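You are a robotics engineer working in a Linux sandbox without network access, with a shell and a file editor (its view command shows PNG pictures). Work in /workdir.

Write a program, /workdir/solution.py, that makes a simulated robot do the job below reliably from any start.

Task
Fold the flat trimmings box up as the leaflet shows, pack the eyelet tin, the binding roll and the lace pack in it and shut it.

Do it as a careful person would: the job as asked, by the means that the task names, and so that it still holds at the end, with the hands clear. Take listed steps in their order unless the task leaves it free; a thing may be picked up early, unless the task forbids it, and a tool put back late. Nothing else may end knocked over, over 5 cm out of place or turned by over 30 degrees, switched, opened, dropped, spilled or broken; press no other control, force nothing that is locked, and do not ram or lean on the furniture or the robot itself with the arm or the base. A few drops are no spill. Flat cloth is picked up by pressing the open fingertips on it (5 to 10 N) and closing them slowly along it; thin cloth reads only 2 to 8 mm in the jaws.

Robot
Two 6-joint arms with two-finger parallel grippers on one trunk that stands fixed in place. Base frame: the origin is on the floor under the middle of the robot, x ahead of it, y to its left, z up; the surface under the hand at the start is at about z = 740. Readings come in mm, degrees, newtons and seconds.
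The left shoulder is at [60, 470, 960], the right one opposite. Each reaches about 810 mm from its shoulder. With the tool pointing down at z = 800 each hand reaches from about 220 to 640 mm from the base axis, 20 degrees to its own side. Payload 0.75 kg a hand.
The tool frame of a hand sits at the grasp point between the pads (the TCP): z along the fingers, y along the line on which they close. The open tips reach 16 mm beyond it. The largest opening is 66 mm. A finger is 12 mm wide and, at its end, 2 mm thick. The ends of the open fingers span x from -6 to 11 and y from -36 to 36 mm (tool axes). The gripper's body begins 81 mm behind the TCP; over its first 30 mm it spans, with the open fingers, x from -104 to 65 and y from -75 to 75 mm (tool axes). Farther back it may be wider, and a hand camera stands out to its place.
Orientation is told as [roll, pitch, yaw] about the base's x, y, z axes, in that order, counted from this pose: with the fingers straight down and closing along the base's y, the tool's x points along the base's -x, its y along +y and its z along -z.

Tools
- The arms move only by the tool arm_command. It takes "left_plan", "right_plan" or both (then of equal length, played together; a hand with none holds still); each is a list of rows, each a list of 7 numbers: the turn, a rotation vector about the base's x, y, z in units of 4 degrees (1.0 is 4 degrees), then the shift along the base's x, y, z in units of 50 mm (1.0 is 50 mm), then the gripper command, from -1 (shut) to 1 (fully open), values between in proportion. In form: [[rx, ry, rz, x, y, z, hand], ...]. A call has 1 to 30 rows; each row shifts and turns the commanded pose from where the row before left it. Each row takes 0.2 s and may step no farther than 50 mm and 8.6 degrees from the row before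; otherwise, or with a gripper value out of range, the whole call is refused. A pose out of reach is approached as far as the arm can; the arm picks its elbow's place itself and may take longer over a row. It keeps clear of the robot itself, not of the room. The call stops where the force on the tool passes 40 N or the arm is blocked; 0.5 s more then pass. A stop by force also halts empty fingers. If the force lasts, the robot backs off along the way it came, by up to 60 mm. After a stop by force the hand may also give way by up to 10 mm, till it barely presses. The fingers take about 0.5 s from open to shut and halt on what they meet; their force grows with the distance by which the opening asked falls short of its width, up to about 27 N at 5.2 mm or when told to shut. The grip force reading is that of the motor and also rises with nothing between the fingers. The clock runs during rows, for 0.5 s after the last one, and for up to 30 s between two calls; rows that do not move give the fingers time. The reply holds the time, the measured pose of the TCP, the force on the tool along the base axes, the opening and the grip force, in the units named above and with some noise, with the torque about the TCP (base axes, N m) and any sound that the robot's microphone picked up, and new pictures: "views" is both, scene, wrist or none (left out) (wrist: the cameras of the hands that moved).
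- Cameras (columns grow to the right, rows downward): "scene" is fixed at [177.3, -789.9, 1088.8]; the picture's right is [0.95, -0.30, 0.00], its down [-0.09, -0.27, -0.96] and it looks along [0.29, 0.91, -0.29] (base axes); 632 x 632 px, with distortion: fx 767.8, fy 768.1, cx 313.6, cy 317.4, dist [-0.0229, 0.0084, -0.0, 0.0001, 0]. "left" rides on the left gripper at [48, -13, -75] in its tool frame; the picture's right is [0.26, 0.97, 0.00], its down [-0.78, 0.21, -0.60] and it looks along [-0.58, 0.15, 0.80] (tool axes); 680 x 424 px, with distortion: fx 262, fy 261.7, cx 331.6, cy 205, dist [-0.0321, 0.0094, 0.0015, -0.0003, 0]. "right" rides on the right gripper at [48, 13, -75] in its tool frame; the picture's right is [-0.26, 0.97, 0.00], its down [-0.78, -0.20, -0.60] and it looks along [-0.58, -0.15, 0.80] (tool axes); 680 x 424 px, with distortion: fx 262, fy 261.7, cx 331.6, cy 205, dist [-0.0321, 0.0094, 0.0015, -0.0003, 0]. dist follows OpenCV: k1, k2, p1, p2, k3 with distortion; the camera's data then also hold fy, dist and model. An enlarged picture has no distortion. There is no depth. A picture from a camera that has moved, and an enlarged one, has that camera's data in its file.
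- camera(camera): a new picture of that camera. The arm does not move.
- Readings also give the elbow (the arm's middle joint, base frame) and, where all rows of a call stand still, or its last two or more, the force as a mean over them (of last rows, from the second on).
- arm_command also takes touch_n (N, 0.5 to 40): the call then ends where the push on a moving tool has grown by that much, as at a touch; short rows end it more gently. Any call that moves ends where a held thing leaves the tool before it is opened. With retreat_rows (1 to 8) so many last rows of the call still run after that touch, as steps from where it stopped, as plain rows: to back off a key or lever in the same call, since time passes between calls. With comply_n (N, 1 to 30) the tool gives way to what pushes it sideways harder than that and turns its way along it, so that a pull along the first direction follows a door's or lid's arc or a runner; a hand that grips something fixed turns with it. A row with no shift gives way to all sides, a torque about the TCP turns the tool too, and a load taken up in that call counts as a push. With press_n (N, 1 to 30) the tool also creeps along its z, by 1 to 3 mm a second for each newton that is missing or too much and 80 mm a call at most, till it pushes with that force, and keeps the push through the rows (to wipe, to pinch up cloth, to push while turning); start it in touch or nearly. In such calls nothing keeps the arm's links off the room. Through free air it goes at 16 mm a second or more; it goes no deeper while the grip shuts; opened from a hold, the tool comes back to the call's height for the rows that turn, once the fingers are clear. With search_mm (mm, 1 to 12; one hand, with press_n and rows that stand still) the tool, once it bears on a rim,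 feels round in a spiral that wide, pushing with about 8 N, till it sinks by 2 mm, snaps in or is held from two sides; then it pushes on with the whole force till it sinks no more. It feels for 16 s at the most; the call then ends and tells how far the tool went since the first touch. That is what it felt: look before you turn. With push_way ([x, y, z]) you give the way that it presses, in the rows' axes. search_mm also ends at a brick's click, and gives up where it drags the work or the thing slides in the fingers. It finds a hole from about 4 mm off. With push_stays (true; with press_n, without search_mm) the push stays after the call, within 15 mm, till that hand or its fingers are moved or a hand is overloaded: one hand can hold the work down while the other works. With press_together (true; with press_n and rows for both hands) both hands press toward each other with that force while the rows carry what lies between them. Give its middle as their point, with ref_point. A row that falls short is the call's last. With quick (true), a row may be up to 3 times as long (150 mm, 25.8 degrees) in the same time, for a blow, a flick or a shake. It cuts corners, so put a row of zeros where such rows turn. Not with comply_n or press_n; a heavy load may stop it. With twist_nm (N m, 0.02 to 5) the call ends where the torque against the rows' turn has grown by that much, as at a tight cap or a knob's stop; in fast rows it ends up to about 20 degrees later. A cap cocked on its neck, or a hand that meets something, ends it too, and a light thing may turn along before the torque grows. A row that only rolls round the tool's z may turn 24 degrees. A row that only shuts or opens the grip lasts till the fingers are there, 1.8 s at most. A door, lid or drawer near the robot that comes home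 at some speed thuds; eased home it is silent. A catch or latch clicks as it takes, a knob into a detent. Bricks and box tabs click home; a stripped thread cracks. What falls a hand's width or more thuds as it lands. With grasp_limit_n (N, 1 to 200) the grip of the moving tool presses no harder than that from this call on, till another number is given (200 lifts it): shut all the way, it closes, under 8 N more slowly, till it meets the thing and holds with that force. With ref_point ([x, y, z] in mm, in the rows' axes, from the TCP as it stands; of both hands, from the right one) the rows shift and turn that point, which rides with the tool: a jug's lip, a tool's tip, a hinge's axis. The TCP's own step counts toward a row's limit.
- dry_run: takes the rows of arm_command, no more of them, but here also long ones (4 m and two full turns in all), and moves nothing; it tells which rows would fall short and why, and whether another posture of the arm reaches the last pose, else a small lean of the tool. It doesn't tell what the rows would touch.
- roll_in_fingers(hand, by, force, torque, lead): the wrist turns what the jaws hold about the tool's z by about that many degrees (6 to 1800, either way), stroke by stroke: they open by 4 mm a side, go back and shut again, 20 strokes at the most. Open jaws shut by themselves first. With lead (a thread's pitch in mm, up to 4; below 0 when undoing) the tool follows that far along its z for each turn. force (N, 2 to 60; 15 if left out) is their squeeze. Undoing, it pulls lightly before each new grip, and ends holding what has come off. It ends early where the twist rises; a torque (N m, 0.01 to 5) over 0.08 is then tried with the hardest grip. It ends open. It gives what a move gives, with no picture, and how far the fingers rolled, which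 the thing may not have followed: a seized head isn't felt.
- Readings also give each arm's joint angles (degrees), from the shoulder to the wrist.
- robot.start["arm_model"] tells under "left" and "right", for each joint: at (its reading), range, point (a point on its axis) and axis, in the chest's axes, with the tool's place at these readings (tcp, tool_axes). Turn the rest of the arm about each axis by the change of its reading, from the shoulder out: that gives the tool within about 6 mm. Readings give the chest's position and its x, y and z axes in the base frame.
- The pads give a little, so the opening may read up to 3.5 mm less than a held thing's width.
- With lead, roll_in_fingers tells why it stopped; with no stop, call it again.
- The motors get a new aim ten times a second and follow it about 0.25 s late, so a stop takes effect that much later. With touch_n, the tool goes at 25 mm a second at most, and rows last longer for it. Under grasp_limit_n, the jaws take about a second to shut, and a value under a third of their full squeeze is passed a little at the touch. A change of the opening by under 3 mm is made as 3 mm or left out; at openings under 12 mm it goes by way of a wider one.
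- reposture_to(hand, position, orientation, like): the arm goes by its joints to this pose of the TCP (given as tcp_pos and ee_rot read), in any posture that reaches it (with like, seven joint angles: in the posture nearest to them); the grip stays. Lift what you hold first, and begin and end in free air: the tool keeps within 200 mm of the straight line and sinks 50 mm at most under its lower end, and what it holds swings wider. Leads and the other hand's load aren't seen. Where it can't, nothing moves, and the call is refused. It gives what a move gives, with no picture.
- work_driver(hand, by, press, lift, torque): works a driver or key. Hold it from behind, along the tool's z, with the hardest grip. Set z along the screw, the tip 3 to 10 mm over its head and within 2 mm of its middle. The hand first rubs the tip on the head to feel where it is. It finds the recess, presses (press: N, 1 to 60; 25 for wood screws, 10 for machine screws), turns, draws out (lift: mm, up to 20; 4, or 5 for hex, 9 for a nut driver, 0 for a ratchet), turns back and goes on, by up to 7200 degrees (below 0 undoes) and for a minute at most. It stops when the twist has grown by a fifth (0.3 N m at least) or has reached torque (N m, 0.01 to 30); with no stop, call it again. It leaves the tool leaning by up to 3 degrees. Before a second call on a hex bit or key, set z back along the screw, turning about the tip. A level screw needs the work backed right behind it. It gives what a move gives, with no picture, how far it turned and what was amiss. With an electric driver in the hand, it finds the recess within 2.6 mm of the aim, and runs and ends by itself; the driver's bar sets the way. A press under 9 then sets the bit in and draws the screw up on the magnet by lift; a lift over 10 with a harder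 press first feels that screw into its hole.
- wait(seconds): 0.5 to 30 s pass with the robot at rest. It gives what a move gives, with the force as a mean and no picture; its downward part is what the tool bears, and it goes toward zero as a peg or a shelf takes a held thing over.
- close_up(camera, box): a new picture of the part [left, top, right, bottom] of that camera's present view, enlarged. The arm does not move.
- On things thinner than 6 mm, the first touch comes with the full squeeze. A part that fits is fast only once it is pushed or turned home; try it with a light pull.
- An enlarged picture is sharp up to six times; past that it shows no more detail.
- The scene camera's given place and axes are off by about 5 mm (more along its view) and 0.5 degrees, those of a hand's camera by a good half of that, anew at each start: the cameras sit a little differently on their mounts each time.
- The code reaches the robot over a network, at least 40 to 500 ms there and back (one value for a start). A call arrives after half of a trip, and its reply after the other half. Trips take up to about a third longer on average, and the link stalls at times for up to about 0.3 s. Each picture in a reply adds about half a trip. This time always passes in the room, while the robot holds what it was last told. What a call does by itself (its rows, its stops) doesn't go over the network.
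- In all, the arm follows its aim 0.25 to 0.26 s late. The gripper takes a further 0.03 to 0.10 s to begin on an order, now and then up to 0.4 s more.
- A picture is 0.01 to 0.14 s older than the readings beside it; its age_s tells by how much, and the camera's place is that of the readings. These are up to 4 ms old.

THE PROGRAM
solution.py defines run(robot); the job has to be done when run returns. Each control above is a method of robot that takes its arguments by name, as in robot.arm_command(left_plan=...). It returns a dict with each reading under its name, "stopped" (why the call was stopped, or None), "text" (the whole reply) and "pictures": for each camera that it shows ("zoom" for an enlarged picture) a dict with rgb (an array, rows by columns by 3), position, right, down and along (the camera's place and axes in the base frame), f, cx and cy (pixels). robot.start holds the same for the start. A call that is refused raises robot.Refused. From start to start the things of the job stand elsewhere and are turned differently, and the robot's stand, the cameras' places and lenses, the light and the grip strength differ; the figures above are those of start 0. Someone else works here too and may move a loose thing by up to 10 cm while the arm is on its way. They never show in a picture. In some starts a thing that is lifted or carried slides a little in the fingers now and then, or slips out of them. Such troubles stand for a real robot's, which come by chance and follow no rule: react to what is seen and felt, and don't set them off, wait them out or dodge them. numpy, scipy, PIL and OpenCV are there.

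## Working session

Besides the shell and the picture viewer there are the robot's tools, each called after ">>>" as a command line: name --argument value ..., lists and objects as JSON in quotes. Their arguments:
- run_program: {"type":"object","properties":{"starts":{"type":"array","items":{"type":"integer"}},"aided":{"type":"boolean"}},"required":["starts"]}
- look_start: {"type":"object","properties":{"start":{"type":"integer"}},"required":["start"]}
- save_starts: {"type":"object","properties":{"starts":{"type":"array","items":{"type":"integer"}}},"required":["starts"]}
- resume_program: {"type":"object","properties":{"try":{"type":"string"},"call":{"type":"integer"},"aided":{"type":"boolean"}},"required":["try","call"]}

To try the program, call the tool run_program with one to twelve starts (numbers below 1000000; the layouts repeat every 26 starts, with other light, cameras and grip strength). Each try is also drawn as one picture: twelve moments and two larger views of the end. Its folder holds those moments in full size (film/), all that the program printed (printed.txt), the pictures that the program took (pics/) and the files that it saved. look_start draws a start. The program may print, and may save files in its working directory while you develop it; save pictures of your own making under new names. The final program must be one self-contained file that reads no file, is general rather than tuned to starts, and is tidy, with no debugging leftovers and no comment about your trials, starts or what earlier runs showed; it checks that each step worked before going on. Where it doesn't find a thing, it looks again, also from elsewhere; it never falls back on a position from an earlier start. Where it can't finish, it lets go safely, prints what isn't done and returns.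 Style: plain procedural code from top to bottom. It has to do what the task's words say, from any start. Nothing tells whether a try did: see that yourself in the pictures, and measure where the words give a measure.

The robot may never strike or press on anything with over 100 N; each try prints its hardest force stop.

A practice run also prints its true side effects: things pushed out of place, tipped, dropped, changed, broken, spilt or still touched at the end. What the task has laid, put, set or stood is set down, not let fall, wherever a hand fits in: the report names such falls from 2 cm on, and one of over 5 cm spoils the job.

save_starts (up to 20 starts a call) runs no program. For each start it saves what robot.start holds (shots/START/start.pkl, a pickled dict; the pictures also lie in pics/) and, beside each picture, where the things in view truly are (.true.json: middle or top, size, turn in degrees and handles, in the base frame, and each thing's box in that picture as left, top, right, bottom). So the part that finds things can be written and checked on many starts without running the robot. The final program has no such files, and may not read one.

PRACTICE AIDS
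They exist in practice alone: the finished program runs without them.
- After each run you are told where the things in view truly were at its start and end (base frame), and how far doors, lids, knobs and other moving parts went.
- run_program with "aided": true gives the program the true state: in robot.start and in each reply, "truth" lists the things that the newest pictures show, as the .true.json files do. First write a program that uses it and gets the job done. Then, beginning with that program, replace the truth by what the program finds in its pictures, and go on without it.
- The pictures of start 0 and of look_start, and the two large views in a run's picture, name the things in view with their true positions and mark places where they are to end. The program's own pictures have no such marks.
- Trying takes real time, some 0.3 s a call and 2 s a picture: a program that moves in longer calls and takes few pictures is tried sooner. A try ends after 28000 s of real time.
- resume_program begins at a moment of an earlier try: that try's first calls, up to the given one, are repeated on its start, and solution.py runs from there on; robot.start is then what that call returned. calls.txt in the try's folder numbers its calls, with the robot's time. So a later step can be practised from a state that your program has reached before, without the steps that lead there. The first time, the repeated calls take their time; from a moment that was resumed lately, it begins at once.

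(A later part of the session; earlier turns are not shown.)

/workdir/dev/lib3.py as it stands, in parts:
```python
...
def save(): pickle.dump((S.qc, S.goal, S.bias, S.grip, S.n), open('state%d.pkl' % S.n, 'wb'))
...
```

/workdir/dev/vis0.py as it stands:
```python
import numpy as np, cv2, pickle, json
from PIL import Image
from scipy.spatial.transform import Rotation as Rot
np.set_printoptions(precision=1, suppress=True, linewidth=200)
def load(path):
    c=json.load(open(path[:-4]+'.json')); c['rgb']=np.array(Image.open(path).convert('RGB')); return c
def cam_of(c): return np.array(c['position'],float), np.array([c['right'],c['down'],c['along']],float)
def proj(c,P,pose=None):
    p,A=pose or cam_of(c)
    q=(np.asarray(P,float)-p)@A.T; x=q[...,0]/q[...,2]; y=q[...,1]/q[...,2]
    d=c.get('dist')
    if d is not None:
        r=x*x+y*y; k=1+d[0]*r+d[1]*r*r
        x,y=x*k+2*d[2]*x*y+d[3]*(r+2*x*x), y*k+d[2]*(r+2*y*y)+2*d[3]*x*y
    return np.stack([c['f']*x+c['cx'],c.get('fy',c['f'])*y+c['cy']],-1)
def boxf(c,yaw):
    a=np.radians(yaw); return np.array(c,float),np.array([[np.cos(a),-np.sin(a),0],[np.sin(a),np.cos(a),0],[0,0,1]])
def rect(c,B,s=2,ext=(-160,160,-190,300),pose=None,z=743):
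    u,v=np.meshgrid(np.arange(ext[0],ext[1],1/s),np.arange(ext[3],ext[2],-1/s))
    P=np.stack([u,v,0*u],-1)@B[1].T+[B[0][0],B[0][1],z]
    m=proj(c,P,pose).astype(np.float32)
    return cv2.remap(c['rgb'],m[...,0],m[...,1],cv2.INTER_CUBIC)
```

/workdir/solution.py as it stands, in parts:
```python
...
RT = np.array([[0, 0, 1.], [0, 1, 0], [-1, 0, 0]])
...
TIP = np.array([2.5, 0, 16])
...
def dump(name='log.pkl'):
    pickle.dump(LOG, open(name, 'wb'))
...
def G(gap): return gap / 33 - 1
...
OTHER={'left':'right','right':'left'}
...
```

View /workdir/tmp/a.png

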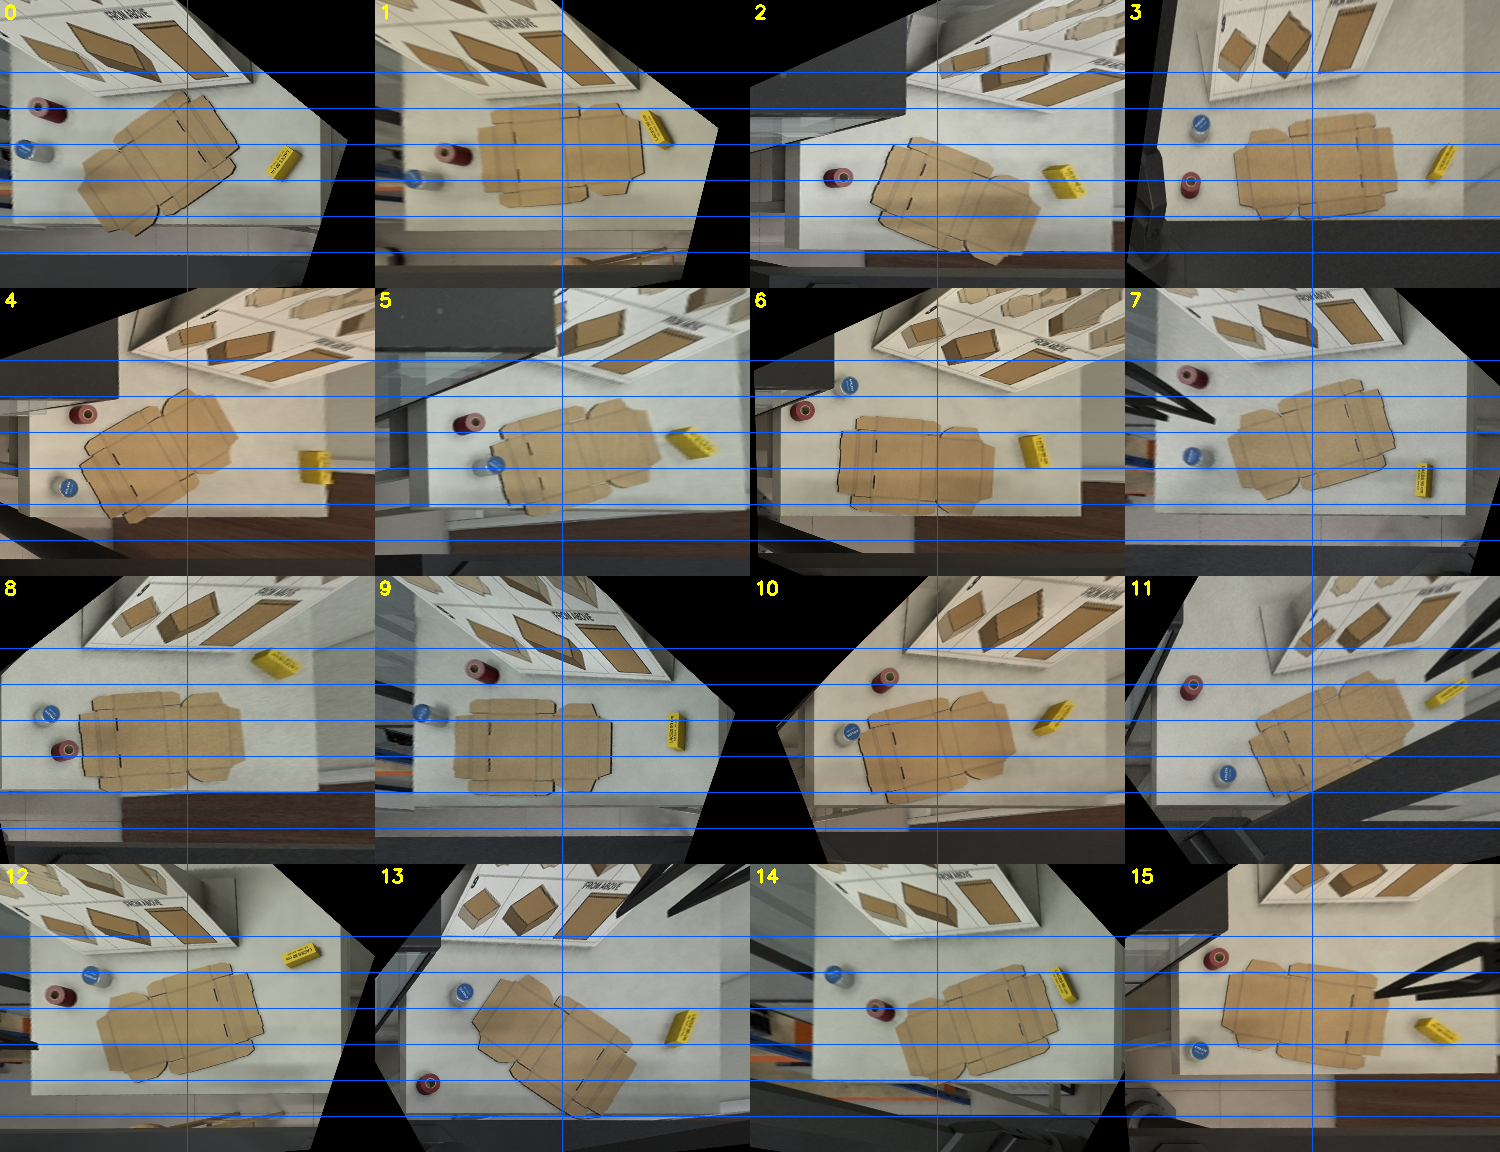

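```bash
cd /workdir; cat > dev/ped.py <<'E'
from vis0 import *
ims=[]
for n in (0,3,6,13,15,11):
    c=load(f'../shots/{n}/pics/000_scene.png'); im=np.clip(255*(c['rgb']/255.)**0.6,0,255).astype(np.uint8).copy()
    print(n,c['position'])
    def line(a,b,col):
        P=np.linspace(a,b,60); ok=((P-c['position'])@c['along'])>100; q=proj(c,P)
        for x in q[ok]:
            if abs(x).max()<2000: cv2.circle(im,(int(x[0]),int(x[1])),1,col,-1)
    line([200,-600,833],[200,600,833],(255,0,0)); line([200,-600,740],[200,600,740],(0,255,0)); line([150,-600,833],[150,600,833],(255,255,0))
    ims.append(cv2.resize(im,(500,500),interpolation=cv2.INTER_AREA))
Image.fromarray(np.vstack([np.hstack(ims[i:i+3]) for i in (0,3)])).save('../tmp/a.png')
E
cd dev; python3 ped.py
```

```text
0 [177.3, -789.9, 1088.8]
3 [-277.7, 459.1, 1244.1]
6 [407.3, 866.5, 1199.9]
13 [89.2, 773.0, 1239.8]
15 [318.8, 851.1, 1263.7]
11 [-28.8, 733.1, 1266.8]
```

View /workdir/tmp/a.png

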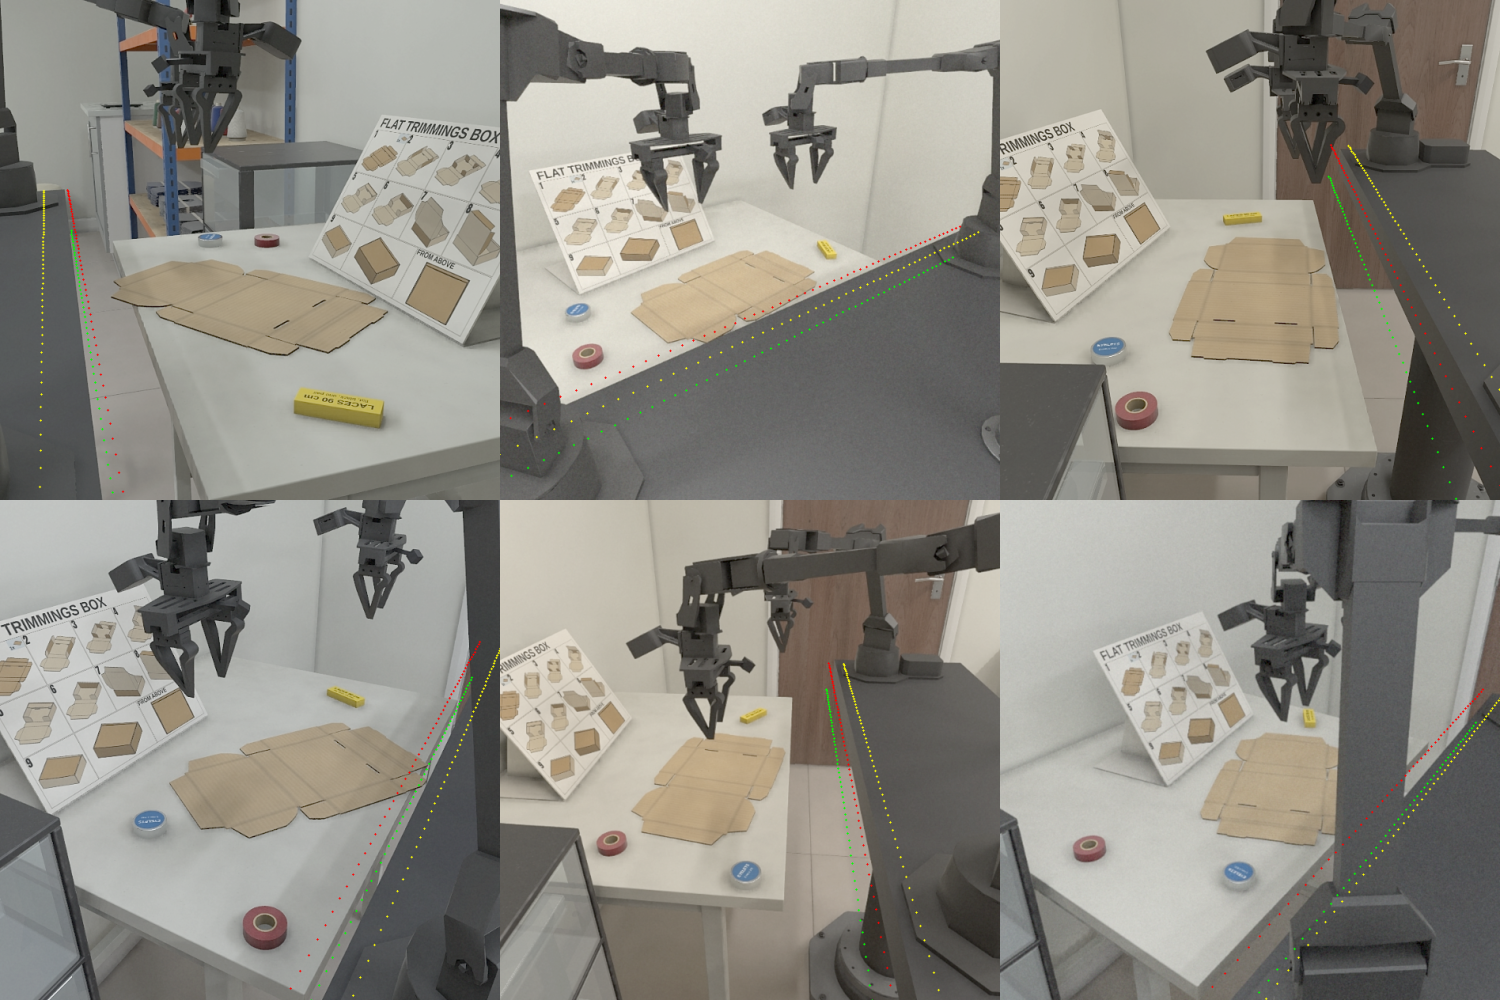

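```bash
cd /workdir/dev; cat > lib4.py <<'E'
import pickle, time
import numpy as np
import cv2
from scipy.spatial.transform import Rotation as Rot
np.set_printoptions(precision=1, suppress=True, linewidth=250)
R0 = np.diag([-1.0, 1.0, -1.0]); RT = np.array([[0, 0, 1.], [0, 1, 0], [-1, 0, 0]])
SIDE = {'left': 1, 'right': -1}; OTHER = {'left': 'right', 'right': 'left'}
UP = np.array([0, 0, 1.]); TIP = np.array([2.5, 0, 16]); ZERO = np.zeros(3)
KP = np.radians([55, 250, 250, 40, 90, 40.])
QLO = np.array([-170, -100, 0, -175, 8, -174.]); QHI = np.array([170, 69, 175, 175, 125, 174.])
class S: pass
norm = np.linalg.norm
def sin(a): return np.sin(np.radians(a))
def cos(a): return np.cos(np.radians(a))
def unit(v): return np.asarray(v, float) / norm(v)
def azim(d): return np.degrees(np.arctan2(d[1], d[0]))
def rv(R): return np.degrees(cv2.Rodrigues(R)[0][:, 0])
def rm(v): return cv2.Rodrigues(np.radians(np.array(v, float)))[0]
def rx(a): return rm([a, 0, 0])
def ry(a): return rm([0, a, 0])
def rz(a): return rm([0, 0, a])
def shoulder(h): return np.array([60, 470 * SIDE[h], 960.])
def fk(h, q):
    A = rz(q[0]); F = A @ ry(q[1] + q[2] - 90); R = F @ rx(q[3]) @ ry(q[4]) @ rx(q[5]) @ RT
    return shoulder(h) + A @ ry(q[1]) @ [59.55, 0, 300] + 300 * F[:, 0] + 199.7 * R[:, 2], R
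def ik(h, p, R):
    w = p - 199.7 * R[:, 2] - shoulder(h)
    a = azim(w); d = norm(w); L = np.hypot(59.55, 300)
    el = np.degrees(np.arcsin(w[2] / d)); d = min(d, 605)
    al = np.degrees(np.arccos((L * L + d * d - 9e4) / (2 * L * d))); be = np.degrees(np.arccos((9e4 + d * d - L * L) / (600 * d)))
    q2 = 90 - el - al - 11.227; q3 = be - el + 90 - q2
    M = (rz(a) @ ry(be - el)).T @ R @ RT.T
    return np.array([a, q2, q3, np.degrees(np.arctan2(M[1, 0], -M[2, 0])), np.degrees(np.arccos(np.clip(M[0, 0], -1, 1))), np.degrees(np.arctan2(M[0, 1], M[0, 2]))])
def read_q(h, r=None):
    r = r or S.r
    return ik(h, np.array(r[h + '_tcp_pos']), Rot.from_euler('xyz', r[h + '_ee_rot'], degrees=True).as_matrix() @ R0)
def pose(h, r=None):
    p, R = fk(h, read_q(h, r) + S.off[h]); return p + R @ TIP, R
def q_for(h, p, R): return ik(h, np.array(p, float) - R @ TIP, R) - S.off[h]
def margin(h, p, R):
    q = q_for(h, p, R)
    if norm(fk(h, q + S.off[h])[0] + R @ TIP - p) > 0.5: return -99
    return min((q - QLO).min(), (QHI - q).min())
def arm(h, q):
    A = rz(q[0]); F = A @ ry(q[1] + q[2] - 90); G = F @ rx(q[3]); p, R = fk(h, q)
    sh = shoulder(h); el = sh + A @ ry(q[1]) @ [59.55, 0, 300]; wr = el + 300 * F[:, 0]
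    ax = np.array([A[:, 2], A[:, 1], A[:, 1], F[:, 0], G[:, 1], R[:, 2]]); o = np.array([sh, sh, el, wr, wr, wr])
    lever = lambda c: np.cross(ax, c - o) / 1000
    g = -9.81 * (0.8 * lever(sh + A @ ry(q[1]) @ [20, 0, 210])[:, 2] * [0, 1, 0, 0, 0, 0] + 0.6 * lever(el + 170 * F[:, 0])[:, 2] * [0, 1, 1, 0, 0, 0] + lever(wr + 80 * R[:, 2] - 10 * R[:, 0])[:, 2])
    return lever(p + R @ TIP), g * [0, 0.125, 0.125, 0.6, 0.45, 1.0], np.array([0.1, 0.15 + 0.083 * abs(g[1]), 0.43, 0.17, 0.2, 0.15])
def stiffness(h):
    J = arm(h, read_q(h))[0]; return np.linalg.inv(J.T @ np.diag(1 / np.degrees(KP)) @ J) / 1000
def call(name, **kw):
    r = getattr(S.robot, name)(**kw); S.n += 1
    if 'left_tcp_pos' in r: S.r = r
    if 'truth' in r and r.get('pictures'): S.truth = r['truth']
    return r
def save(): pickle.dump({k: v for k, v in vars(S).items() if k[0] != '_' and k not in ('robot', 'r')}, open('state%d.pkl' % S.n, 'wb'))
def init(robot, state=None):
    S.robot = robot; S.r = robot.start; S.n = 0; S.truth = S.r.get('truth')
    if state:
        for k, v in pickle.load(open(state, 'rb')).items(): setattr(S, k, v)
        return
    S.qc = {}; S.goal = {}; S.bias = {h: np.zeros(6) for h in SIDE}; S.gap = {h: 66 for h in SIDE}; truebox()
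    for h in SIDE:
        p = np.round(S.r[h + '_tcp_pos']); call('reposture_to', hand=h, position=list(p), orientation=[0, 0, 0])
        S.qc[h] = ik(h, p, R0); S.goal[h] = [*pose(h), ZERO]
def go(paths, step=25, rest=0, turn=6, views='none', **kw):
    """paths: hand -> list of (tip, orientation, gap, force); None keeps the last value"""
    m = len(next(iter(paths.values()))); rows = {h: [] for h in paths}
    qm = {h: read_q(h) for h in paths}; sg = {}
    for h in paths:
        J, sag, play = arm(h, qm[h])
        sg[h] = np.clip((S.qc[h] - S.bias[h] + sag - qm[h] - J @ S.goal[h][2] / KP) / play, -1, 1)
    for i in range(m):
        seg = {}
        for h, path in paths.items():
            p, R, g, F = (tuple(path[i]) + (None,) * 4)[:4]; p0, Ra, F0 = S.goal[h]
            seg[h] = (p0, Ra, F0, p0 if p is None else np.array(p, float), Ra if R is None else R, S.gap[h] if g is None else g, F0 if F is None else np.array(F, float))
        n = max(1, *[int(np.ceil(max(norm(p - p0) / step, norm(rv(R @ Ra.T)) / turn, norm(F - F0) / 6))) for p0, Ra, F0, p, R, g, F in seg.values()])
        for k in range(1, n + 1):
            C = {}
            for h, (p0, Ra, F0, p, R, g, F) in seg.items():
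                pk, Rk = p0 + (p - p0) * k / n, rm(rv(R @ Ra.T) * k / n) @ Ra
                q = q_for(h, pk, Rk); J, sag, play = arm(h, q)
                sg[h] = np.clip(sg[h] + (q - qm[h]) / 0.12, -1, 1); qm[h] = q
                C[h] = c = q - sag + play * sg[h] + J @ (F0 + (F - F0) * k / n) / KP + S.bias[h]
                if (c < QLO).any() or (c > QHI).any() or margin(h, pk, Rk) < -50: raise RuntimeError('limit %s %s %s' % (h, c, pk))
            P = {h: (fk(h, S.qc[h]), fk(h, C[h])) for h in C}
            d = {h: np.r_[rv(b[1] @ a[1].T) / 4, (b[0] - a[0]) / 50] for h, (a, b) in P.items()}
            parts = max(int(max(norm(x[:3]) / 2.1, norm(x[3:]) / 0.98)) + 1 for x in d.values())
            for h in C: rows[h] += [list(d[h] / parts) + [seg[h][5] / 33 - 1]] * parts; S.qc[h] = C[h]
        for h, (p0, Ra, F0, p, R, g, F) in seg.items(): S.goal[h] = [p, R, F]; S.gap[h] = g
    for h in rows: rows[h] += [[0] * 6 + [S.gap[h] / 33 - 1]] * rest
    N = len(rows[h])
    for i in range(0, N, 30):
        call('arm_command', views=views if i + 30 >= N else 'none', **{h + '_plan': [[float(x) for x in q] for q in v[i:i + 30]] for h, v in rows.items()}, **kw)
        for k in S.r:
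            if 'reach' in k or 'short' in k or 'clear' in k: log('REACH', k, S.r[k])
        for l in S.r['text'].split('\n'):
            if 'sound' in l or 'click' in l: log('SOUND', l)
        if S.r['stopped']:
            log('STOP', S.r['stopped'])
            for h in paths: S.qc[h] = read_q(h); S.goal[h] = [*pose(h), ZERO]
            break
    save()
    return S.r
def move(h, *path, **kw): return go({h: path}, **kw)
def settle(h, n=2, tol=1.2):
    for i in range(n):
        if norm(S.goal[h][0] - pose(h)[0]) < tol: break
        S.bias[h] = S.bias[h] + 0.6 * (q_for(h, *S.goal[h][:2]) - read_q(h)); move(h, ())
def W(u, v, z=0): return S.B[1] @ [u, v, z] + [S.B[0][0], S.B[0][1], 740]
def Lc(p): return S.B[1].T @ (p - [S.B[0][0], S.B[0][1], 740])
def D(u, v, z=0): return S.B[1] @ [u, v, z]
def toward(h, p, tilt, daz=0, roll=0): return rz(azim(p - shoulder(h)) + daz) @ ry(-tilt) @ rz(roll) @ R0
def hand(e, lean, t, along=0, flip=1):
    """closing along e; body leans toward e by lean and toward t by along; the camera is on t's side unless flip is -1"""
    z = -(cos(along) * (cos(lean) * UP + sin(lean) * e) + sin(along) * t); y = cos(lean) * e - sin(lean) * UP
    y = y * np.sign(np.cross(y, z) @ t) * flip
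    return np.array([np.cross(y, z), y, z]).T
def travel(h, p, R, g=None, z=870):
    p0, Ra, _ = S.goal[h]; a = np.r_[p0[:2], max(p0[2], z)]; b = np.r_[p[:2], max(p[2], z)]
    def fit(p, R):
        for i in range(30):
            if margin(h, p, R) > 2: break
            p = p + unit((shoulder(h) - p) * [1, 1, 0]) * 6
        return p
    a = fit(a, Ra); b = fit(b, R); S.bias[h] = np.zeros(6)
    qa, qb = q_for(h, a, Ra), q_for(h, b, R); n = int(abs(qb - qa).max() / 12) + 1; path = [(a, Ra, None, ZERO)]
    for k in range(1, n + 1):
        t, Rk = fk(h, qa + (qb - qa) * k / n + S.off[h]); t = t + Rk @ TIP; t[2] = max(t[2], z); path.append((t, Rk, g))
    move(h, *path, (p, R, g), step=35, turn=8)
def park(h):
    p = np.array([330, 300 * SIDE[h], 900.]); travel(h, p, toward(h, p, 10), z=880)
def hold(h, u, v, tilt=30, daz=0, roll=0, F=18, z=2.9):
    p = W(u, v, z); R = toward(h, p, tilt, daz, roll); p = p + UP * (6 * abs(R[2, 0]) + 2 * abs(R[2, 1]))
    travel(h, p + UP * 25, R, 0); move(h, (p, R), (None, None, None, -F * UP), step=6)
def unhold(*hs, up=25):
    go({h: [(pose(h)[0], None, None, ZERO), (pose(h)[0] + UP * up,)] for h in hs}, step=8)
def drag(C, yaw, pts, F=9):
    for h in pts: hold(h, *pts[h], F=F)
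    c0, y0 = np.r_[S.B[0], 0], azim(S.B[1][:, 0]); c1 = np.r_[C, 0]; p0 = {h: pose(h)[0] for h in pts}
    def at(h, t): return c0 + (c1 - c0) * t + rz((yaw - y0) * t) @ (p0[h] - c0)
    n = int(max(norm(at(h, 1) - p0[h]) for h in pts) / 12) + 1; push = {h: 3 * unit(at(h, 0.1) - p0[h]) for h in pts}
    for k in range(1, n + 6):
        aim = {h: at(h, min(k / n, 1)) for h in pts}
        go({h: [(aim[h], toward(h, aim[h], 30), 0, push[h] - F * UP)] for h in pts}, step=6)
        e = {h: (aim[h] - pose(h)[0]) * [1, 1, 0] for h in pts}; line = unit((aim['left'] - aim['right']) * [1, 1, 0]); s = (e['left'] - e['right']) @ line / 2
        log(k, e, push, [round(pose(h)[0][2] - p0[h][2], 1) for h in pts])
        if k >= n and max(norm(e[h] - SIDE[h] * s * line) for h in pts) < 3: break
        for h in pts:
            f = (push[h] + 0.6 * stiffness(h) @ (e[h] - SIDE[h] * s * line)) * [1, 1, 0]; push[h] = f * min(1, 8 / norm(f))
    unhold(*pts)
def finger(h, e):
    """inner corner of the fingertip on e's side"""
    p, R = pose(h); return p + R[:, 1] * np.sign(R[:, 1] @ e) * S.r[h + '_finger_gap'] / 2
def mid(c, R, e, gap): return c - R[:, 1] * np.sign(R[:, 1] @ e) * gap / 2
# ---- development only
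def log(*a): print(*a, file=open('log.txt', 'a'))
def truebox():
    c = [t for t in S.truth if t['name'] == 'flat trimmings box']
    if c:
        y = c[0]['yaw']; S.m = 1 if abs(y) < 90 else -1
        S.B = (np.array(c[0]['centre'][:2]), rz(y) @ np.diag([S.m, 1, 1]))
def angle(name): return ([t['now'] for t in S.truth if t['name'][19:] == name] + [None])[0]
def look(): call('camera', camera='scene'); truebox(); save()
def wait(s): call('wait', seconds=s); save()
def sh(tag, h=None, see=True):
    if see: call('camera', camera='scene'); save()
    B0 = S.B; truebox(); T = {t['name'][19:]: t for t in S.truth}
    ang = ' '.join('%s=%.0f' % (''.join(w[0] for w in k.split()), t['now']) for k, t in T.items() if 'now' in t and abs(t['now']) > 1.4)
    box = np.ravel([t['centre'] + [t['yaw'], t['tilt']] for t in S.truth if t['name'] == 'flat trimmings box']).astype(int)
    if h:
        P, R = pose(h); g = S.r[h + '_finger_gap']
        log(S.n, tag, h[0], Lc(P + R[:, 1] * g / 2), Lc(P - R[:, 1] * g / 2) if g > 1 else '', 'err', Lc(P) - Lc(S.goal[h][0]), 'g', g, S.r[h + '_gripper_force'], ang, box)
    else: log(S.n, tag, ang, box)
    S.B = B0
def balls(h, p, R, gap):
    q = q_for(h, p, R); t = p - R @ TIP; L = []
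    for s in (1, -1):
        L += [(2.5, s * (gap / 2 + 2), 12, 5), (0, s * (gap / 2 + 7), -10, 11), (-4, s * (gap / 2 + 12), -35, 17), (-6, s * (gap / 2 + 15), -62, 20), (0, s * 28, -95, 24), (0, s * 56, -95, 22)]
    L += [(0, 0, -95, 24), (-80, 0, -112, 31), (-40, 0, -128, 18), (50, -13 * SIDE[h], -80, 18), (0, 0, -135, 34), (0, 0, -170, 32), (0, 0, -200, 30)]
    L = np.array(L, float); L[:, :3] = L[:, :3] @ R.T + t
    el = shoulder(h) + rz(q[0]) @ ry(q[1]) @ [59.55, 0, 300]; wr = t - 199.7 * R[:, 2]
    return np.r_[L, [np.r_[wr + (el - wr) * k, 28] for k in (.15, .3, .5, .7)]]
def apart(A, B): return (norm(A[:, None, :3] - B[:, :3], axis=2) - A[:, None, 3] - B[:, 3]).min()
def clear(): return round(apart(*[balls(h, *pose(h), S.r[h + '_finger_gap']) for h in SIDE]))
S.off = {'left': np.array([-0.8, 1.0, -1.5, 2.1, 1.6, 0.5]), 'right': np.array([-0.2, -0.4, 0.8, 1.0, -1.1, 2.8])}
E
cat > e18.py <<'E'
def run(robot):
    init(robot)
    drag((432,0),32,{'left':(40,100),'right':(-20,-95)}); look(); sh('dragged',see=False)
    park('left')
    h='right'; e=D(-1,0); t=D(0,-1); O=W(-91.5,-40); gap=60
    def at(lean,z=2.9,gap=gap):
        R=hand(e,lean,t,0,-1); return mid(O-12*e+z*UP,R,-e,gap),R
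    p,R=at(8,30); travel(h,p,R,gap)
    for lean in (8,-3):
        p,R=at(lean,max(2.9,gap*sin(lean))); move(h,(p+6*UP,R,None,ZERO),(p,R),(None,None,None,-10*UP),step=4); sh(lean,h,False)
    for lean in (-1,1,2,3,4,5,7):
        p,R=at(lean,max(2.9,gap*sin(lean))); move(h,(p,R)); sh(lean,h,False)
E
cat lib4.py e18.py > ../solution.py
```

```text
(no output)
```

>>> run_program --starts '[15]' --aided true

```text
start 15: the program crashed; ended at 24 s after 15 calls; force stops 0; side effects: trim box front is still touched; trim box lid is still touched; picture: runs/027_start15/film.png
truly, at the start (base frame, mm): flat trimmings box middle [474.0, -16.0, 741.0], turned -10.0 degrees; eyelet tin middle [379.0, 342.0, 748.0], turned -113.0 degrees; flat trimmings box inside top [475.0, -15.0, 743.0], turned -10.0 degrees; binding roll middle [629.0, 287.0, 748.0], turned 77.0 degrees; lace pack middle [426.0, -299.0, 748.0], turned 54.0 degrees; flat trimmings box lid flap middle [517.0, 238.0, 741.0], turned to 0.0 degrees (shut 90.0, open 0.0); flat trimmings box left lid wing middle [402.0, 177.0, 741.0], turned to 0.0 degrees (shut 90.0, open 0.0); flat trimmings box left front ear middle [348.0, -89.0, 741.0], turned to -0.0 degrees (shut 90.0, open 0.0); flat trimmings box lid middle [504.0, 158.0, 741.0], turned to 0.0 degrees (shut 90.0, open 0.0); flat trimmings box left side middle [363.0, 2.0, 741.0], turned to 0.0 degrees (shut 90.0, open 0.0); flat trimmings box front wall middle [459.0, -106.0, 741.0], turned to -0.0 degrees (shut 90.0, open 0.0); flat trimmings box wall top middle [455.0, -130.0, 741.0], turned to -0.0 degrees (shut 90.0, open 0.0); flat trimmings box inner wall middle [451.0, -154.0, 741.0], turned to 0.0 degrees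 (shut 90.0, open 0.0); flat trimmings box left back ear middle [378.0, 91.0, 741.0], turned to 0.0 degrees (shut 90.0, open 0.0); flat trimmings box back wall middle [489.0, 73.0, 741.0], turned to -0.0 degrees (shut 90.0, open 0.0); flat trimmings box right lid wing middle [606.0, 143.0, 741.0], turned to 0.0 degrees (shut 90.0, open 0.0)
truly, at the end (base frame, mm): flat trimmings box middle [463.0, -3.0, 742.0], turned 11.0 degrees; eyelet tin middle [379.0, 342.0, 748.0], turned -113.0 degrees; flat trimmings box inside top [463.0, -2.0, 743.0], turned 11.0 degrees; binding roll middle [629.0, 287.0, 748.0], turned 77.0 degrees; lace pack middle [426.0, -299.0, 748.0], turned 54.0 degrees; flat trimmings box front wall middle [481.0, -92.0, 741.0], turned to -0.1 degrees (shut 90.0, open 0.0); flat trimmings box back wall middle [445.0, 86.0, 742.0], turned to -0.1 degrees (shut 90.0, open 0.0); flat trimmings box wall top middle [486.0, -117.0, 741.0], turned to 0.5 degrees (shut 90.0, open 0.0); flat trimmings box inner wall middle [491.0, -141.0, 742.0], turned to -0.0 degrees (shut 90.0, open 0.0); flat trimmings box lid middle [429.0, 170.0, 741.0], turned to 0.1 degrees (shut 90.0, open 0.0); flat trimmings box left front ear middle [370.0, -116.0, 742.0], turned to 0.1 degrees (shut 90.0, open 0.0); flat trimmings box left back ear middle [335.0, 63.0, 742.0], turned to 0.0 degrees (shut 90.0, open 0.0); flat trimmings box left lid wing middle [327.0, 152.0, 742.0], turned to 0.2 degrees (shut 90.0, open 0.0); flat trimmings box right back ear middle [556.0, 107.0, 742.0], turned to 0.0 degrees (shut 90.0, open 0.0); flat trimmings box right lid wing middle [529.0, 192.0, 742.0], turned to 0.2 degrees (shut 90.0, open 0.0); flat trimmings box left side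 middle [352.0, -25.0, 742.0], turned to 0.1 degrees (shut 90.0, open 0.0)
truly, parts that move: flat trimmings box lid flap turns from 90 (shut) to 0 (open) degrees: 0 at the start, 0 to 0 on the way, -0 at the end; flat trimmings box left lid wing turns from 90 (shut) to 0 (open) degrees: 0 at the start, 0 to 0.2 on the way, 0.2 at the end; flat trimmings box left front ear turns from 90 (shut) to 0 (open) degrees: -0 at the start, -0 to 0.1 on the way, 0.1 at the end; flat trimmings box lid turns from 90 (shut) to 0 (open) degrees: 0 at the start, 0 to 0.2 on the way, 0.1 at the end; flat trimmings box left side turns from 90 (shut) to 0 (open) degrees: 0 at the start, 0 to 0.1 on the way, 0.1 at the end; flat trimmings box front wall turns from 90 (shut) to 0 (open) degrees: -0 at the start, -0.1 to -0 on the way, -0.1 at the end; flat trimmings box wall top turns from 90 (shut) to 0 (open) degrees: -0 at the start, -0 to 0.5 on the way, 0.5 at the end; flat trimmings box inner wall turns from 90 (shut) to 0 (open) degrees: 0 at the start, 0 to 0 on the way, -0 at the end
Traceback (most recent call last):
  File "solution.py", line 192, in run
    drag((432,0),32,{'left':(40,100),'right':(-20,-95)}); look(); sh('dragged',see=False)
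    ~~~~^^^^^^^^^^^^^^^^^^^^^^^^^^^^^^^^^^^^^^^^^^^^^^^^
  File "solution.py", line 148, in drag
    go({h: [(aim[h], toward(h, aim[h], 30), 0, push[h] - F * UP)] for h in pts}, step=6)
    ~~^^^^^^^^^^^^^^^^^^^^^^^^^^^^^^^^^^^^^^^^^^^^^^^^^^^^^^^^^^^^^^^^^^^^^^^^^^^^^^^^^^
  File "solution.py", line 88, in go
    if (c < QLO).any() or (c > QHI).any() or margin(h, pk, Rk) < -50: raise RuntimeError('limit %s %s %s' % (h, c, pk))
                                                                      ^^^^^^^^^^^^^^^^^^^^^^^^^^^^^^^^^^^^^^^^^^^^^^^^^
RuntimeError: limit left [-45.   34.8 107.2  -2.    7.8  -0.6] [430.4 105.3 744.7]
```

```bash
cd /workdir; cat $(ls -d runs/* | tail -1)/log.txt | sed 's/array//g'
```

```text
1 {'left': ([-0.5, -3.2, -0. ]), 'right': ([-0.6, -3.4, -0. ])} {'left': ([-2.7,  1.4,  0. ]), 'right': ([ 2.9, -0.9,  0. ])} [np.float64(0.2), np.float64(0.5)]
2 {'left': ([-1.7, -1.3, -0. ]), 'right': ([ 1.2, -2.2, -0. ])} {'left': ([-0.7, -0.6, -0. ]), 'right': ([ 0.2, -3.8,  0. ])} [np.float64(0.5), np.float64(0.3)]
3 {'left': ([-1.3, -1.5, -0. ]), 'right': ([ 2.7, -2.5, -0. ])} {'left': ([-1.4, -0.2,  0. ]), 'right': ([-0.3, -4.7,  0. ])} [np.float64(0.4), np.float64(0.2)]
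4 {'left': ([-0.9, -2.3, -0. ]), 'right': ([ 2.7, -2.1, -0. ])} {'left': ([-1.6, -0.3,  0. ]), 'right': ([ 0.2, -4.8, -0. ])} [np.float64(0.7), np.float64(0.3)]
5 {'left': ([-2.9, -1.7, -0. ]), 'right': ([ 3.5, -1.6, -0. ])} {'left': ([-1.1, -1. , -0. ]), 'right': ([ 0.6, -5. , -0. ])} [np.float64(0.7), np.float64(0.1)]
6 {'left': ([ 0.3, -2.2, -0. ]), 'right': ([ 0.3,  0. , -0. ])} {'left': ([-2.8,  0.1,  0. ]), 'right': ([ 1.9, -4.4, -0. ])} [np.float64(0.5), np.float64(0.3)]
7 {'left': ([-0.8, -2. , -0. ]), 'right': ([ 0.7,  1.4, -0. ])} {'left': ([-1.7, -1. , -0. ]), 'right': ([ 1.4, -5. ,  0. ])} [np.float64(0.7), np.float64(0.2)]
8 {'left': ([-0. , -2.1, -0. ]), 'right': ([-0.5,  2. , -0. ])} {'left': ([-2.2, -0.7,  0. ]), 'right': ([ 1.8, -4.8, -0. ])} [np.float64(0.7), np.float64(0.1)]
9 {'left': ([-2. , -2.2, -0. ]), 'right': ([-0.8,  2.9, -0. ])} {'left': ([-2.2, -0.6,  0. ]), 'right': ([ 1.4, -5.1,  0. ])} [np.float64(0.4), np.float64(0.1)]
```

```bash
cd /workdir/dev; python3 - <<'E'
s=open('lib4.py').read()
s=s.replace("def toward(h, p, tilt, daz=0, roll=0): return rz(azim(p - shoulder(h)) + daz) @ ry(-tilt) @ rz(roll) @ R0",
"""def toward(h, p, tilt=None, daz=0, roll=0):
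    d = p - shoulder(h)
    return rz(azim(d) + daz) @ ry(-np.clip((norm(d[:2]) - 430) / 6.5, 0, 45) if tilt is None else -tilt) @ rz(roll) @ R0""")
s=s.replace("def hold(h, u, v, tilt=30,","def hold(h, u, v, tilt=None,").replace("toward(h, aim[h], 30)","toward(h, aim[h])").replace("toward(h, p, 10), z=880","toward(h, p), z=880")
s=s.replace("        log(k, e, push, [round(pose(h)[0][2] - p0[h][2], 1) for h in pts])\n","")
open('lib4.py','w').write(s)
E
cat lib4.py e18.py > ../solution.py
```

```text
(no output)
```

>>> run_program --starts '[15]' --aided true

```text
start 15: the program ran to its end; ended at 50 s after 30 calls; force stops 0; side effects: none; picture: runs/028_start15/film.png
truly, at the start (base frame, mm): flat trimmings box middle [474.0, -16.0, 741.0], turned -10.0 degrees; eyelet tin middle [379.0, 342.0, 748.0], turned -113.0 degrees; flat trimmings box inside top [475.0, -15.0, 743.0], turned -10.0 degrees; binding roll middle [629.0, 287.0, 748.0], turned 77.0 degrees; lace pack middle [426.0, -299.0, 748.0], turned 54.0 degrees; flat trimmings box lid flap middle [517.0, 238.0, 741.0], turned to 0.0 degrees (shut 90.0, open 0.0); flat trimmings box left lid wing middle [402.0, 177.0, 741.0], turned to 0.0 degrees (shut 90.0, open 0.0); flat trimmings box left front ear middle [348.0, -89.0, 741.0], turned to -0.0 degrees (shut 90.0, open 0.0); flat trimmings box lid middle [504.0, 158.0, 741.0], turned to 0.0 degrees (shut 90.0, open 0.0); flat trimmings box left side middle [363.0, 2.0, 741.0], turned to 0.0 degrees (shut 90.0, open 0.0); flat trimmings box front wall middle [459.0, -106.0, 741.0], turned to -0.0 degrees (shut 90.0, open 0.0); flat trimmings box wall top middle [455.0, -130.0, 741.0], turned to -0.0 degrees (shut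 90.0, open 0.0); flat trimmings box inner wall middle [451.0, -154.0, 741.0], turned to 0.0 degrees (shut 90.0, open 0.0); flat trimmings box left back ear middle [378.0, 91.0, 741.0], turned to 0.0 degrees (shut 90.0, open 0.0); flat trimmings box back wall middle [489.0, 73.0, 741.0], turned to -0.0 degrees (shut 90.0, open 0.0); flat trimmings box right lid wing middle [606.0, 143.0, 741.0], turned to 0.0 degrees (shut 90.0, open 0.0)
truly, at the end (base frame, mm): flat trimmings box middle [460.0, 2.0, 742.0], turned 16.0 degrees; eyelet tin middle [379.0, 342.0, 748.0], turned -113.0 degrees; flat trimmings box inside top [460.0, 4.0, 743.0], turned 16.0 degrees; binding roll middle [629.0, 287.0, 748.0], turned 77.0 degrees; lace pack middle [426.0, -299.0, 748.0], turned 54.0 degrees; flat trimmings box left side middle [351.0, -28.0, 742.0], turned to 0.0 degrees (shut 90.0, open 0.0); flat trimmings box left front ear middle [377.0, -118.0, 742.0], turned to 0.0 degrees (shut 90.0, open 0.0); flat trimmings box front wall middle [485.0, -85.0, 742.0], turned to 0.0 degrees (shut 90.0, open 0.0); flat trimmings box left back ear middle [327.0, 58.0, 742.0], turned to 0.0 degrees (shut 90.0, open 0.0); flat trimmings box wall top middle [492.0, -109.0, 742.0], turned to 0.5 degrees (shut 90.0, open 0.0); flat trimmings box inner wall middle [498.0, -133.0, 742.0], turned to -0.0 degrees (shut 90.0, open 0.0); flat trimmings box back wall middle [436.0, 90.0, 742.0], turned to -0.0 degrees (shut 90.0, open 0.0); flat trimmings box lid flap middle [390.0, 250.0, 741.0], turned to -0.0 degrees (shut 90.0, open 0.0); flat trimmings box left lid wing middle [312.0, 147.0, 742.0], turned to 0.2 degrees (shut 90.0, open 0.0); flat trimmings box right side middle [569.0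, 33.0, 742.0], turned to 0.0 degrees (shut 90.0, open 0.0); flat trimmings box lid middle [412.0, 172.0, 742.0], turned to 0.0 degrees (shut 90.0, open 0.0)
truly, parts that move: flat trimmings box lid flap turns from 90 (shut) to 0 (open) degrees: 0 at the start, 0 to 0 on the way, -0 at the end; flat trimmings box left lid wing turns from 90 (shut) to 0 (open) degrees: 0 at the start, 0 to 0.2 on the way, 0.2 at the end; flat trimmings box left front ear turns from 90 (shut) to 0 (open) degrees: -0 at the start, -0 to -0 on the way, 0 at the end; flat trimmings box lid turns from 90 (shut) to 0 (open) degrees: 0 at the start, 0 to 0.2 on the way, 0 at the end; flat trimmings box left side turns from 90 (shut) to 0 (open) degrees: 0 at the start, 0 to 0 on the way, 0 at the end; flat trimmings box front wall turns from 90 (shut) to 0 (open) degrees: -0 at the start, -0.1 to -0 on the way, 0 at the end; flat trimmings box wall top turns from 90 (shut) to 0 (open) degrees: -0 at the start, -0 to 0.5 on the way, 0.5 at the end; flat trimmings box inner wall turns from 90 (shut) to 0 (open) degrees: 0 at the start, 0 to 0 on the way, -0 at the end
```

```bash
cd /workdir; cat $(ls -d runs/* | tail -1)/log.txt | sed 's/array//g'
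```

```text
19 dragged  [460   2 742  16   0]
22 8 r [-79.9 -39.1   8.3] [-139.3  -39.3   -0.1] err [-0.4  0.8 -0.1] g 60.0 0.1  [460   2 742  16   0]
23 -3 r [-79.3 -38.3   2.4] [-138.5  -38.3    5.3] err [ 0.6  1.7 -0.6] g 59.3 0.1  [460   2 742  16   0]
24 -1 r [-79.2 -38.4   2.5] [-140.   -38.5    3.4] err [-0.1  1.6 -0.5] g 60.8 0.8  [460   2 742  16   0]
25 1 r [-79.4 -38.4   2.5] [-140.2  -38.7    1.4] err [-0.3  1.4 -0.4] g 60.8 0.5  [460   2 742  16   0]
26 2 r [-79.5 -38.5   2.4] [-140.   -39.     0.5] err [-0.3  1.3 -0.4] g 60.6 0.6  [460   2 742  16   0]
27 3 r [-80.2 -39.2   2.5] [-140.2  -39.1   -0.5] err [-0.8  0.8 -0.6] g 60.1 0.1  [460   2 742  16   0]
28 4 r [-80.4 -39.5   3.1] [-140.2  -39.1   -0.6] err [-0.9  0.7 -0.8] g 60.0 0.0  [460   2 742  16   0]
29 5 r [-80.4 -39.5   4.9] [-140.2  -39.1   -0.2] err [-0.9  0.7 -0.3] g 60.0 0.1  [460   2 742  16   0]
30 7 r [-80.8 -39.2   6.6] [-140.4  -38.8   -0.3] err [-1.4  1.  -0.5] g 60.0 0.0  [460   2 742  16   0]
```

```bash
cd /workdir/dev; cat > e19.py <<'E'
def run(robot):
    init(robot,'/workdir/runs/028_start15/state19.pkl')
    park('left'); h='right'
    for i,(tilt,roll,gap,F) in enumerate([(0,0,0,10),(0,0,40,10),(20,0,0,10),(20,90,0,10),(20,0,0,20),(0,0,0,5)]):
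        look(); p=W(-30,-20,2.9); R=toward(h,p,tilt,0,roll); p=p+UP*6*abs(R[2,0])
        travel(h,p+UP*15,R,gap,z=760); move(h,(p,R),(None,None,None,-F*UP),step=5)
        look(); c0=S.B[0].copy(); p0=pose(h)[0]; d=unit(np.array([-1,-1.,0]))*(-1)**i; push=2*d; L=[]
        for k in range(1,8):
            aim=p0+d*5*k; move(h,(aim,None,None,push-F*UP),step=3); e=(aim-pose(h)[0])*[1,1,0]; push=(push+0.6*stiffness(h)@e)*[1,1,0]; L.append(push@d)
        look(); log(tilt,roll,gap,F,'tip',pose(h)[0]-p0,'z',Lc(pose(h)[0])[2],'box',S.B[0]-c0,azim(S.B[1][:,0]),np.array(L),np.array(S.r[h+'_wrist_force']))
        unhold(h,up=15)
E
cat lib4.py e19.py > ../solution.py
```

```text
(no output)
```

>>> resume_program --try "028_start15" --call 19 --aided true

```text
start 15: the program ran to its end; ended at 124 s after 79 calls; force stops 0; side effects: none; picture: runs/029_start15/film.png
truly, at the start (base frame, mm): flat trimmings box middle [474.0, -16.0, 741.0], turned -10.0 degrees; eyelet tin middle [379.0, 342.0, 748.0], turned -113.0 degrees; flat trimmings box inside top [475.0, -15.0, 743.0], turned -10.0 degrees; binding roll middle [629.0, 287.0, 748.0], turned 77.0 degrees; lace pack middle [426.0, -299.0, 748.0], turned 54.0 degrees; flat trimmings box lid flap middle [517.0, 238.0, 741.0], turned to 0.0 degrees (shut 90.0, open 0.0); flat trimmings box left lid wing middle [402.0, 177.0, 741.0], turned to 0.0 degrees (shut 90.0, open 0.0); flat trimmings box left front ear middle [348.0, -89.0, 741.0], turned to -0.0 degrees (shut 90.0, open 0.0); flat trimmings box lid middle [504.0, 158.0, 741.0], turned to 0.0 degrees (shut 90.0, open 0.0); flat trimmings box left side middle [363.0, 2.0, 741.0], turned to 0.0 degrees (shut 90.0, open 0.0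); flat trimmings box front wall middle [459.0, -106.0, 741.0], turned to -0.0 degrees (shut 90.0, open 0.0); flat trimmings box wall top middle [455.0, -130.0, 741.0], turned to -0.0 degrees (shut 90.0, open 0.0); flat trimmings box inner wall middle [451.0, -154.0, 741.0], turned to 0.0 degrees (shut 90.0, open 0.0); flat trimmings box left back ear middle [378.0, 91.0, 741.0], turned to 0.0 degrees (shut 90.0, open 0.0); flat trimmings box back wall middle [489.0, 73.0, 741.0], turned to -0.0 degrees (shut 90.0, open 0.0); flat trimmings box right lid wing middle [606.0, 143.0, 741.0], turned to 0.0 degrees (shut 90.0, open 0.0)
truly, at the end (base frame, mm): flat trimmings box middle [466.0, 5.0, 742.0], turned 15.0 degrees; eyelet tin middle [379.0, 342.0, 748.0], turned -113.0 degrees; flat trimmings box inside top [466.0, 6.0, 743.0], turned 15.0 degrees; binding roll middle [629.0, 287.0, 748.0], turned 77.0 degrees; lace pack middle [426.0, -299.0, 748.0], turned 54.0 degrees; flat trimmings box front wall middle [489.0, -83.0, 742.0], turned to 0.0 degrees (shut 90.0, open 0.0); flat trimmings box left side middle [357.0, -24.0, 742.0], turned to 0.5 degrees (shut 90.0, open 0.0); flat trimmings box wall top middle [496.0, -107.0, 742.0], turned to 0.5 degrees (shut 90.0, open 0.0); flat trimmings box back wall middle [443.0, 92.0, 742.0], turned to 0.0 degrees (shut 90.0, open 0.0); flat trimmings box inner wall middle [502.0, -131.0, 742.0], turned to -0.0 degrees (shut 90.0, open 0.0); flat trimmings box left back ear middle [334.0, 63.0, 742.0], turned to 0.4 degrees (shut 90.0, open 0.0); flat trimmings box right side middle [575.0, 34.0, 742.0], turned to 0.4 degrees (shut 90.0, open 0.0); flat trimmings box right front ear middle [599.0, -56.0, 742.0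], turned to 0.0 degrees (shut 90.0, open 0.0); flat trimmings box right back ear middle [552.0, 121.0, 742.0], turned to 0.4 degrees (shut 90.0, open 0.0); flat trimmings box lid flap middle [400.0, 253.0, 741.0], turned to 0.0 degrees (shut 90.0, open 0.0); flat trimmings box lid middle [421.0, 175.0, 742.0], turned to -0.0 degrees (shut 90.0, open 0.0)
truly, parts that move: flat trimmings box lid flap turns from 90 (shut) to 0 (open) degrees: 0 at the start, 0 to 0 on the way, 0 at the end; flat trimmings box left lid wing turns from 90 (shut) to 0 (open) degrees: 0 at the start, 0 to 0.2 on the way, 0.2 at the end; flat trimmings box left front ear turns from 90 (shut) to 0 (open) degrees: -0 at the start, -0 to 0.1 on the way, 0 at the end; flat trimmings box lid turns from 90 (shut) to 0 (open) degrees: 0 at the start, 0 to 0.2 on the way, -0 at the end; flat trimmings box left side turns from 90 (shut) to 0 (open) degrees: 0 at the start, 0 to 0.5 on the way, 0.5 at the end; flat trimmings box front wall turns from 90 (shut) to 0 (open) degrees: -0 at the start, -0.1 to 0.2 on the way, 0 at the end; flat trimmings box wall top turns from 90 (shut) to 0 (open) degrees: -0 at the start, -0 to 0.5 on the way, 0.5 at the end; flat trimmings box inner wall turns from 90 (shut) to 0 (open) degrees: 0 at the start, 0 to 0 on the way, -0 at the end
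```

```bash
cd /workdir; cat $(ls -d runs/* | tail -1)/log.txt | sed 's/array//g'
```

```text
0 0 0 10 tip [-24.3 -25.1   0.2] z 2.6072699216888395 box [-23. -23.] 14.999999999999998 [4.2 2.7 2.3 2.9 2.3 2.  2.1] [11.8 13.7  4.6]
0 0 40 10 tip [24.7 25.3 -0. ] z 2.3014348911451634 box [24. 25.] 16.0 [2.6 3.2 3.3 3.2 2.7 2.6 2.2] [-14.2 -14.1  15.2]
20 0 0 10 tip [-24.1 -25.1   0.2] z 4.738400938800851 box [-21. -22.] 14.999999999999998 [-0.6 -0.6 -1.3  0.2 -0.3 -0.9 -0.7] [ 8.7 10.8  2. ]
20 90 0 10 tip [24.6 25.3 -0. ] z 2.575885931390644 box [24. 25.] 14.999999999999998 [4.1 3.  2.7 2.6 1.9 2.  1.7] [ -9.1 -11.   17.8]
20 0 0 20 tip [-23.  -24.7   0.3] z 4.82509566217152 box [-22. -23.] 14.999999999999998 [ 0.8 -0.7 -1.4 -1.2 -1.2 -1.   0.4] [ 9.4 10.5 11.9]
0 0 0 5 tip [25.2 24.5 -0.1] z 2.1891664588138156 box [24. 23.] 14.999999999999998 [2.  2.3 2.1 1.7 1.2 1.2 1.1] [-13.9 -16.3  10.3]
```

```bash
cd /workdir/dev; cat > e19.py <<'E'
def run(robot):
    init(robot,'/workdir/runs/028_start15/state19.pkl')
    hold('left',30,60,F=22); h='right'
    for i,(tilt,roll,gap,F) in enumerate([(0,0,0,12),(0,0,40,12),(20,0,0,12),(20,90,0,12),(20,90,40,12)]):
        p=W(-30,-95,2.9); R=toward(h,p,tilt,0,roll); p=p+UP*(6*abs(R[2,0])+abs(R[2,1])*gap/2)
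        travel(h,p+UP*15,R,gap,z=760); move(h,(p,R),(None,None,None,-F*UP),step=5)
        p0=pose(h)[0]; d=unit(np.cross(UP,p0-shoulder(h))); L=[]
        for k in (3,5,7,9,11,13,15):
            move(h,(None,None,None,k*d-F*UP),step=3); x=(pose(h)[0]-p0)@d; L.append((k,round(float(x),1),round(float(k-x*(d@stiffness(h)@d)),1)))
            if x>12: break
        log(tilt,roll,gap,F,L,np.array(S.r[h+'_wrist_force'])); sh('')
        unhold(h,up=15)
E
cat lib4.py e19.py > ../solution.py
```

```text
(no output)
```

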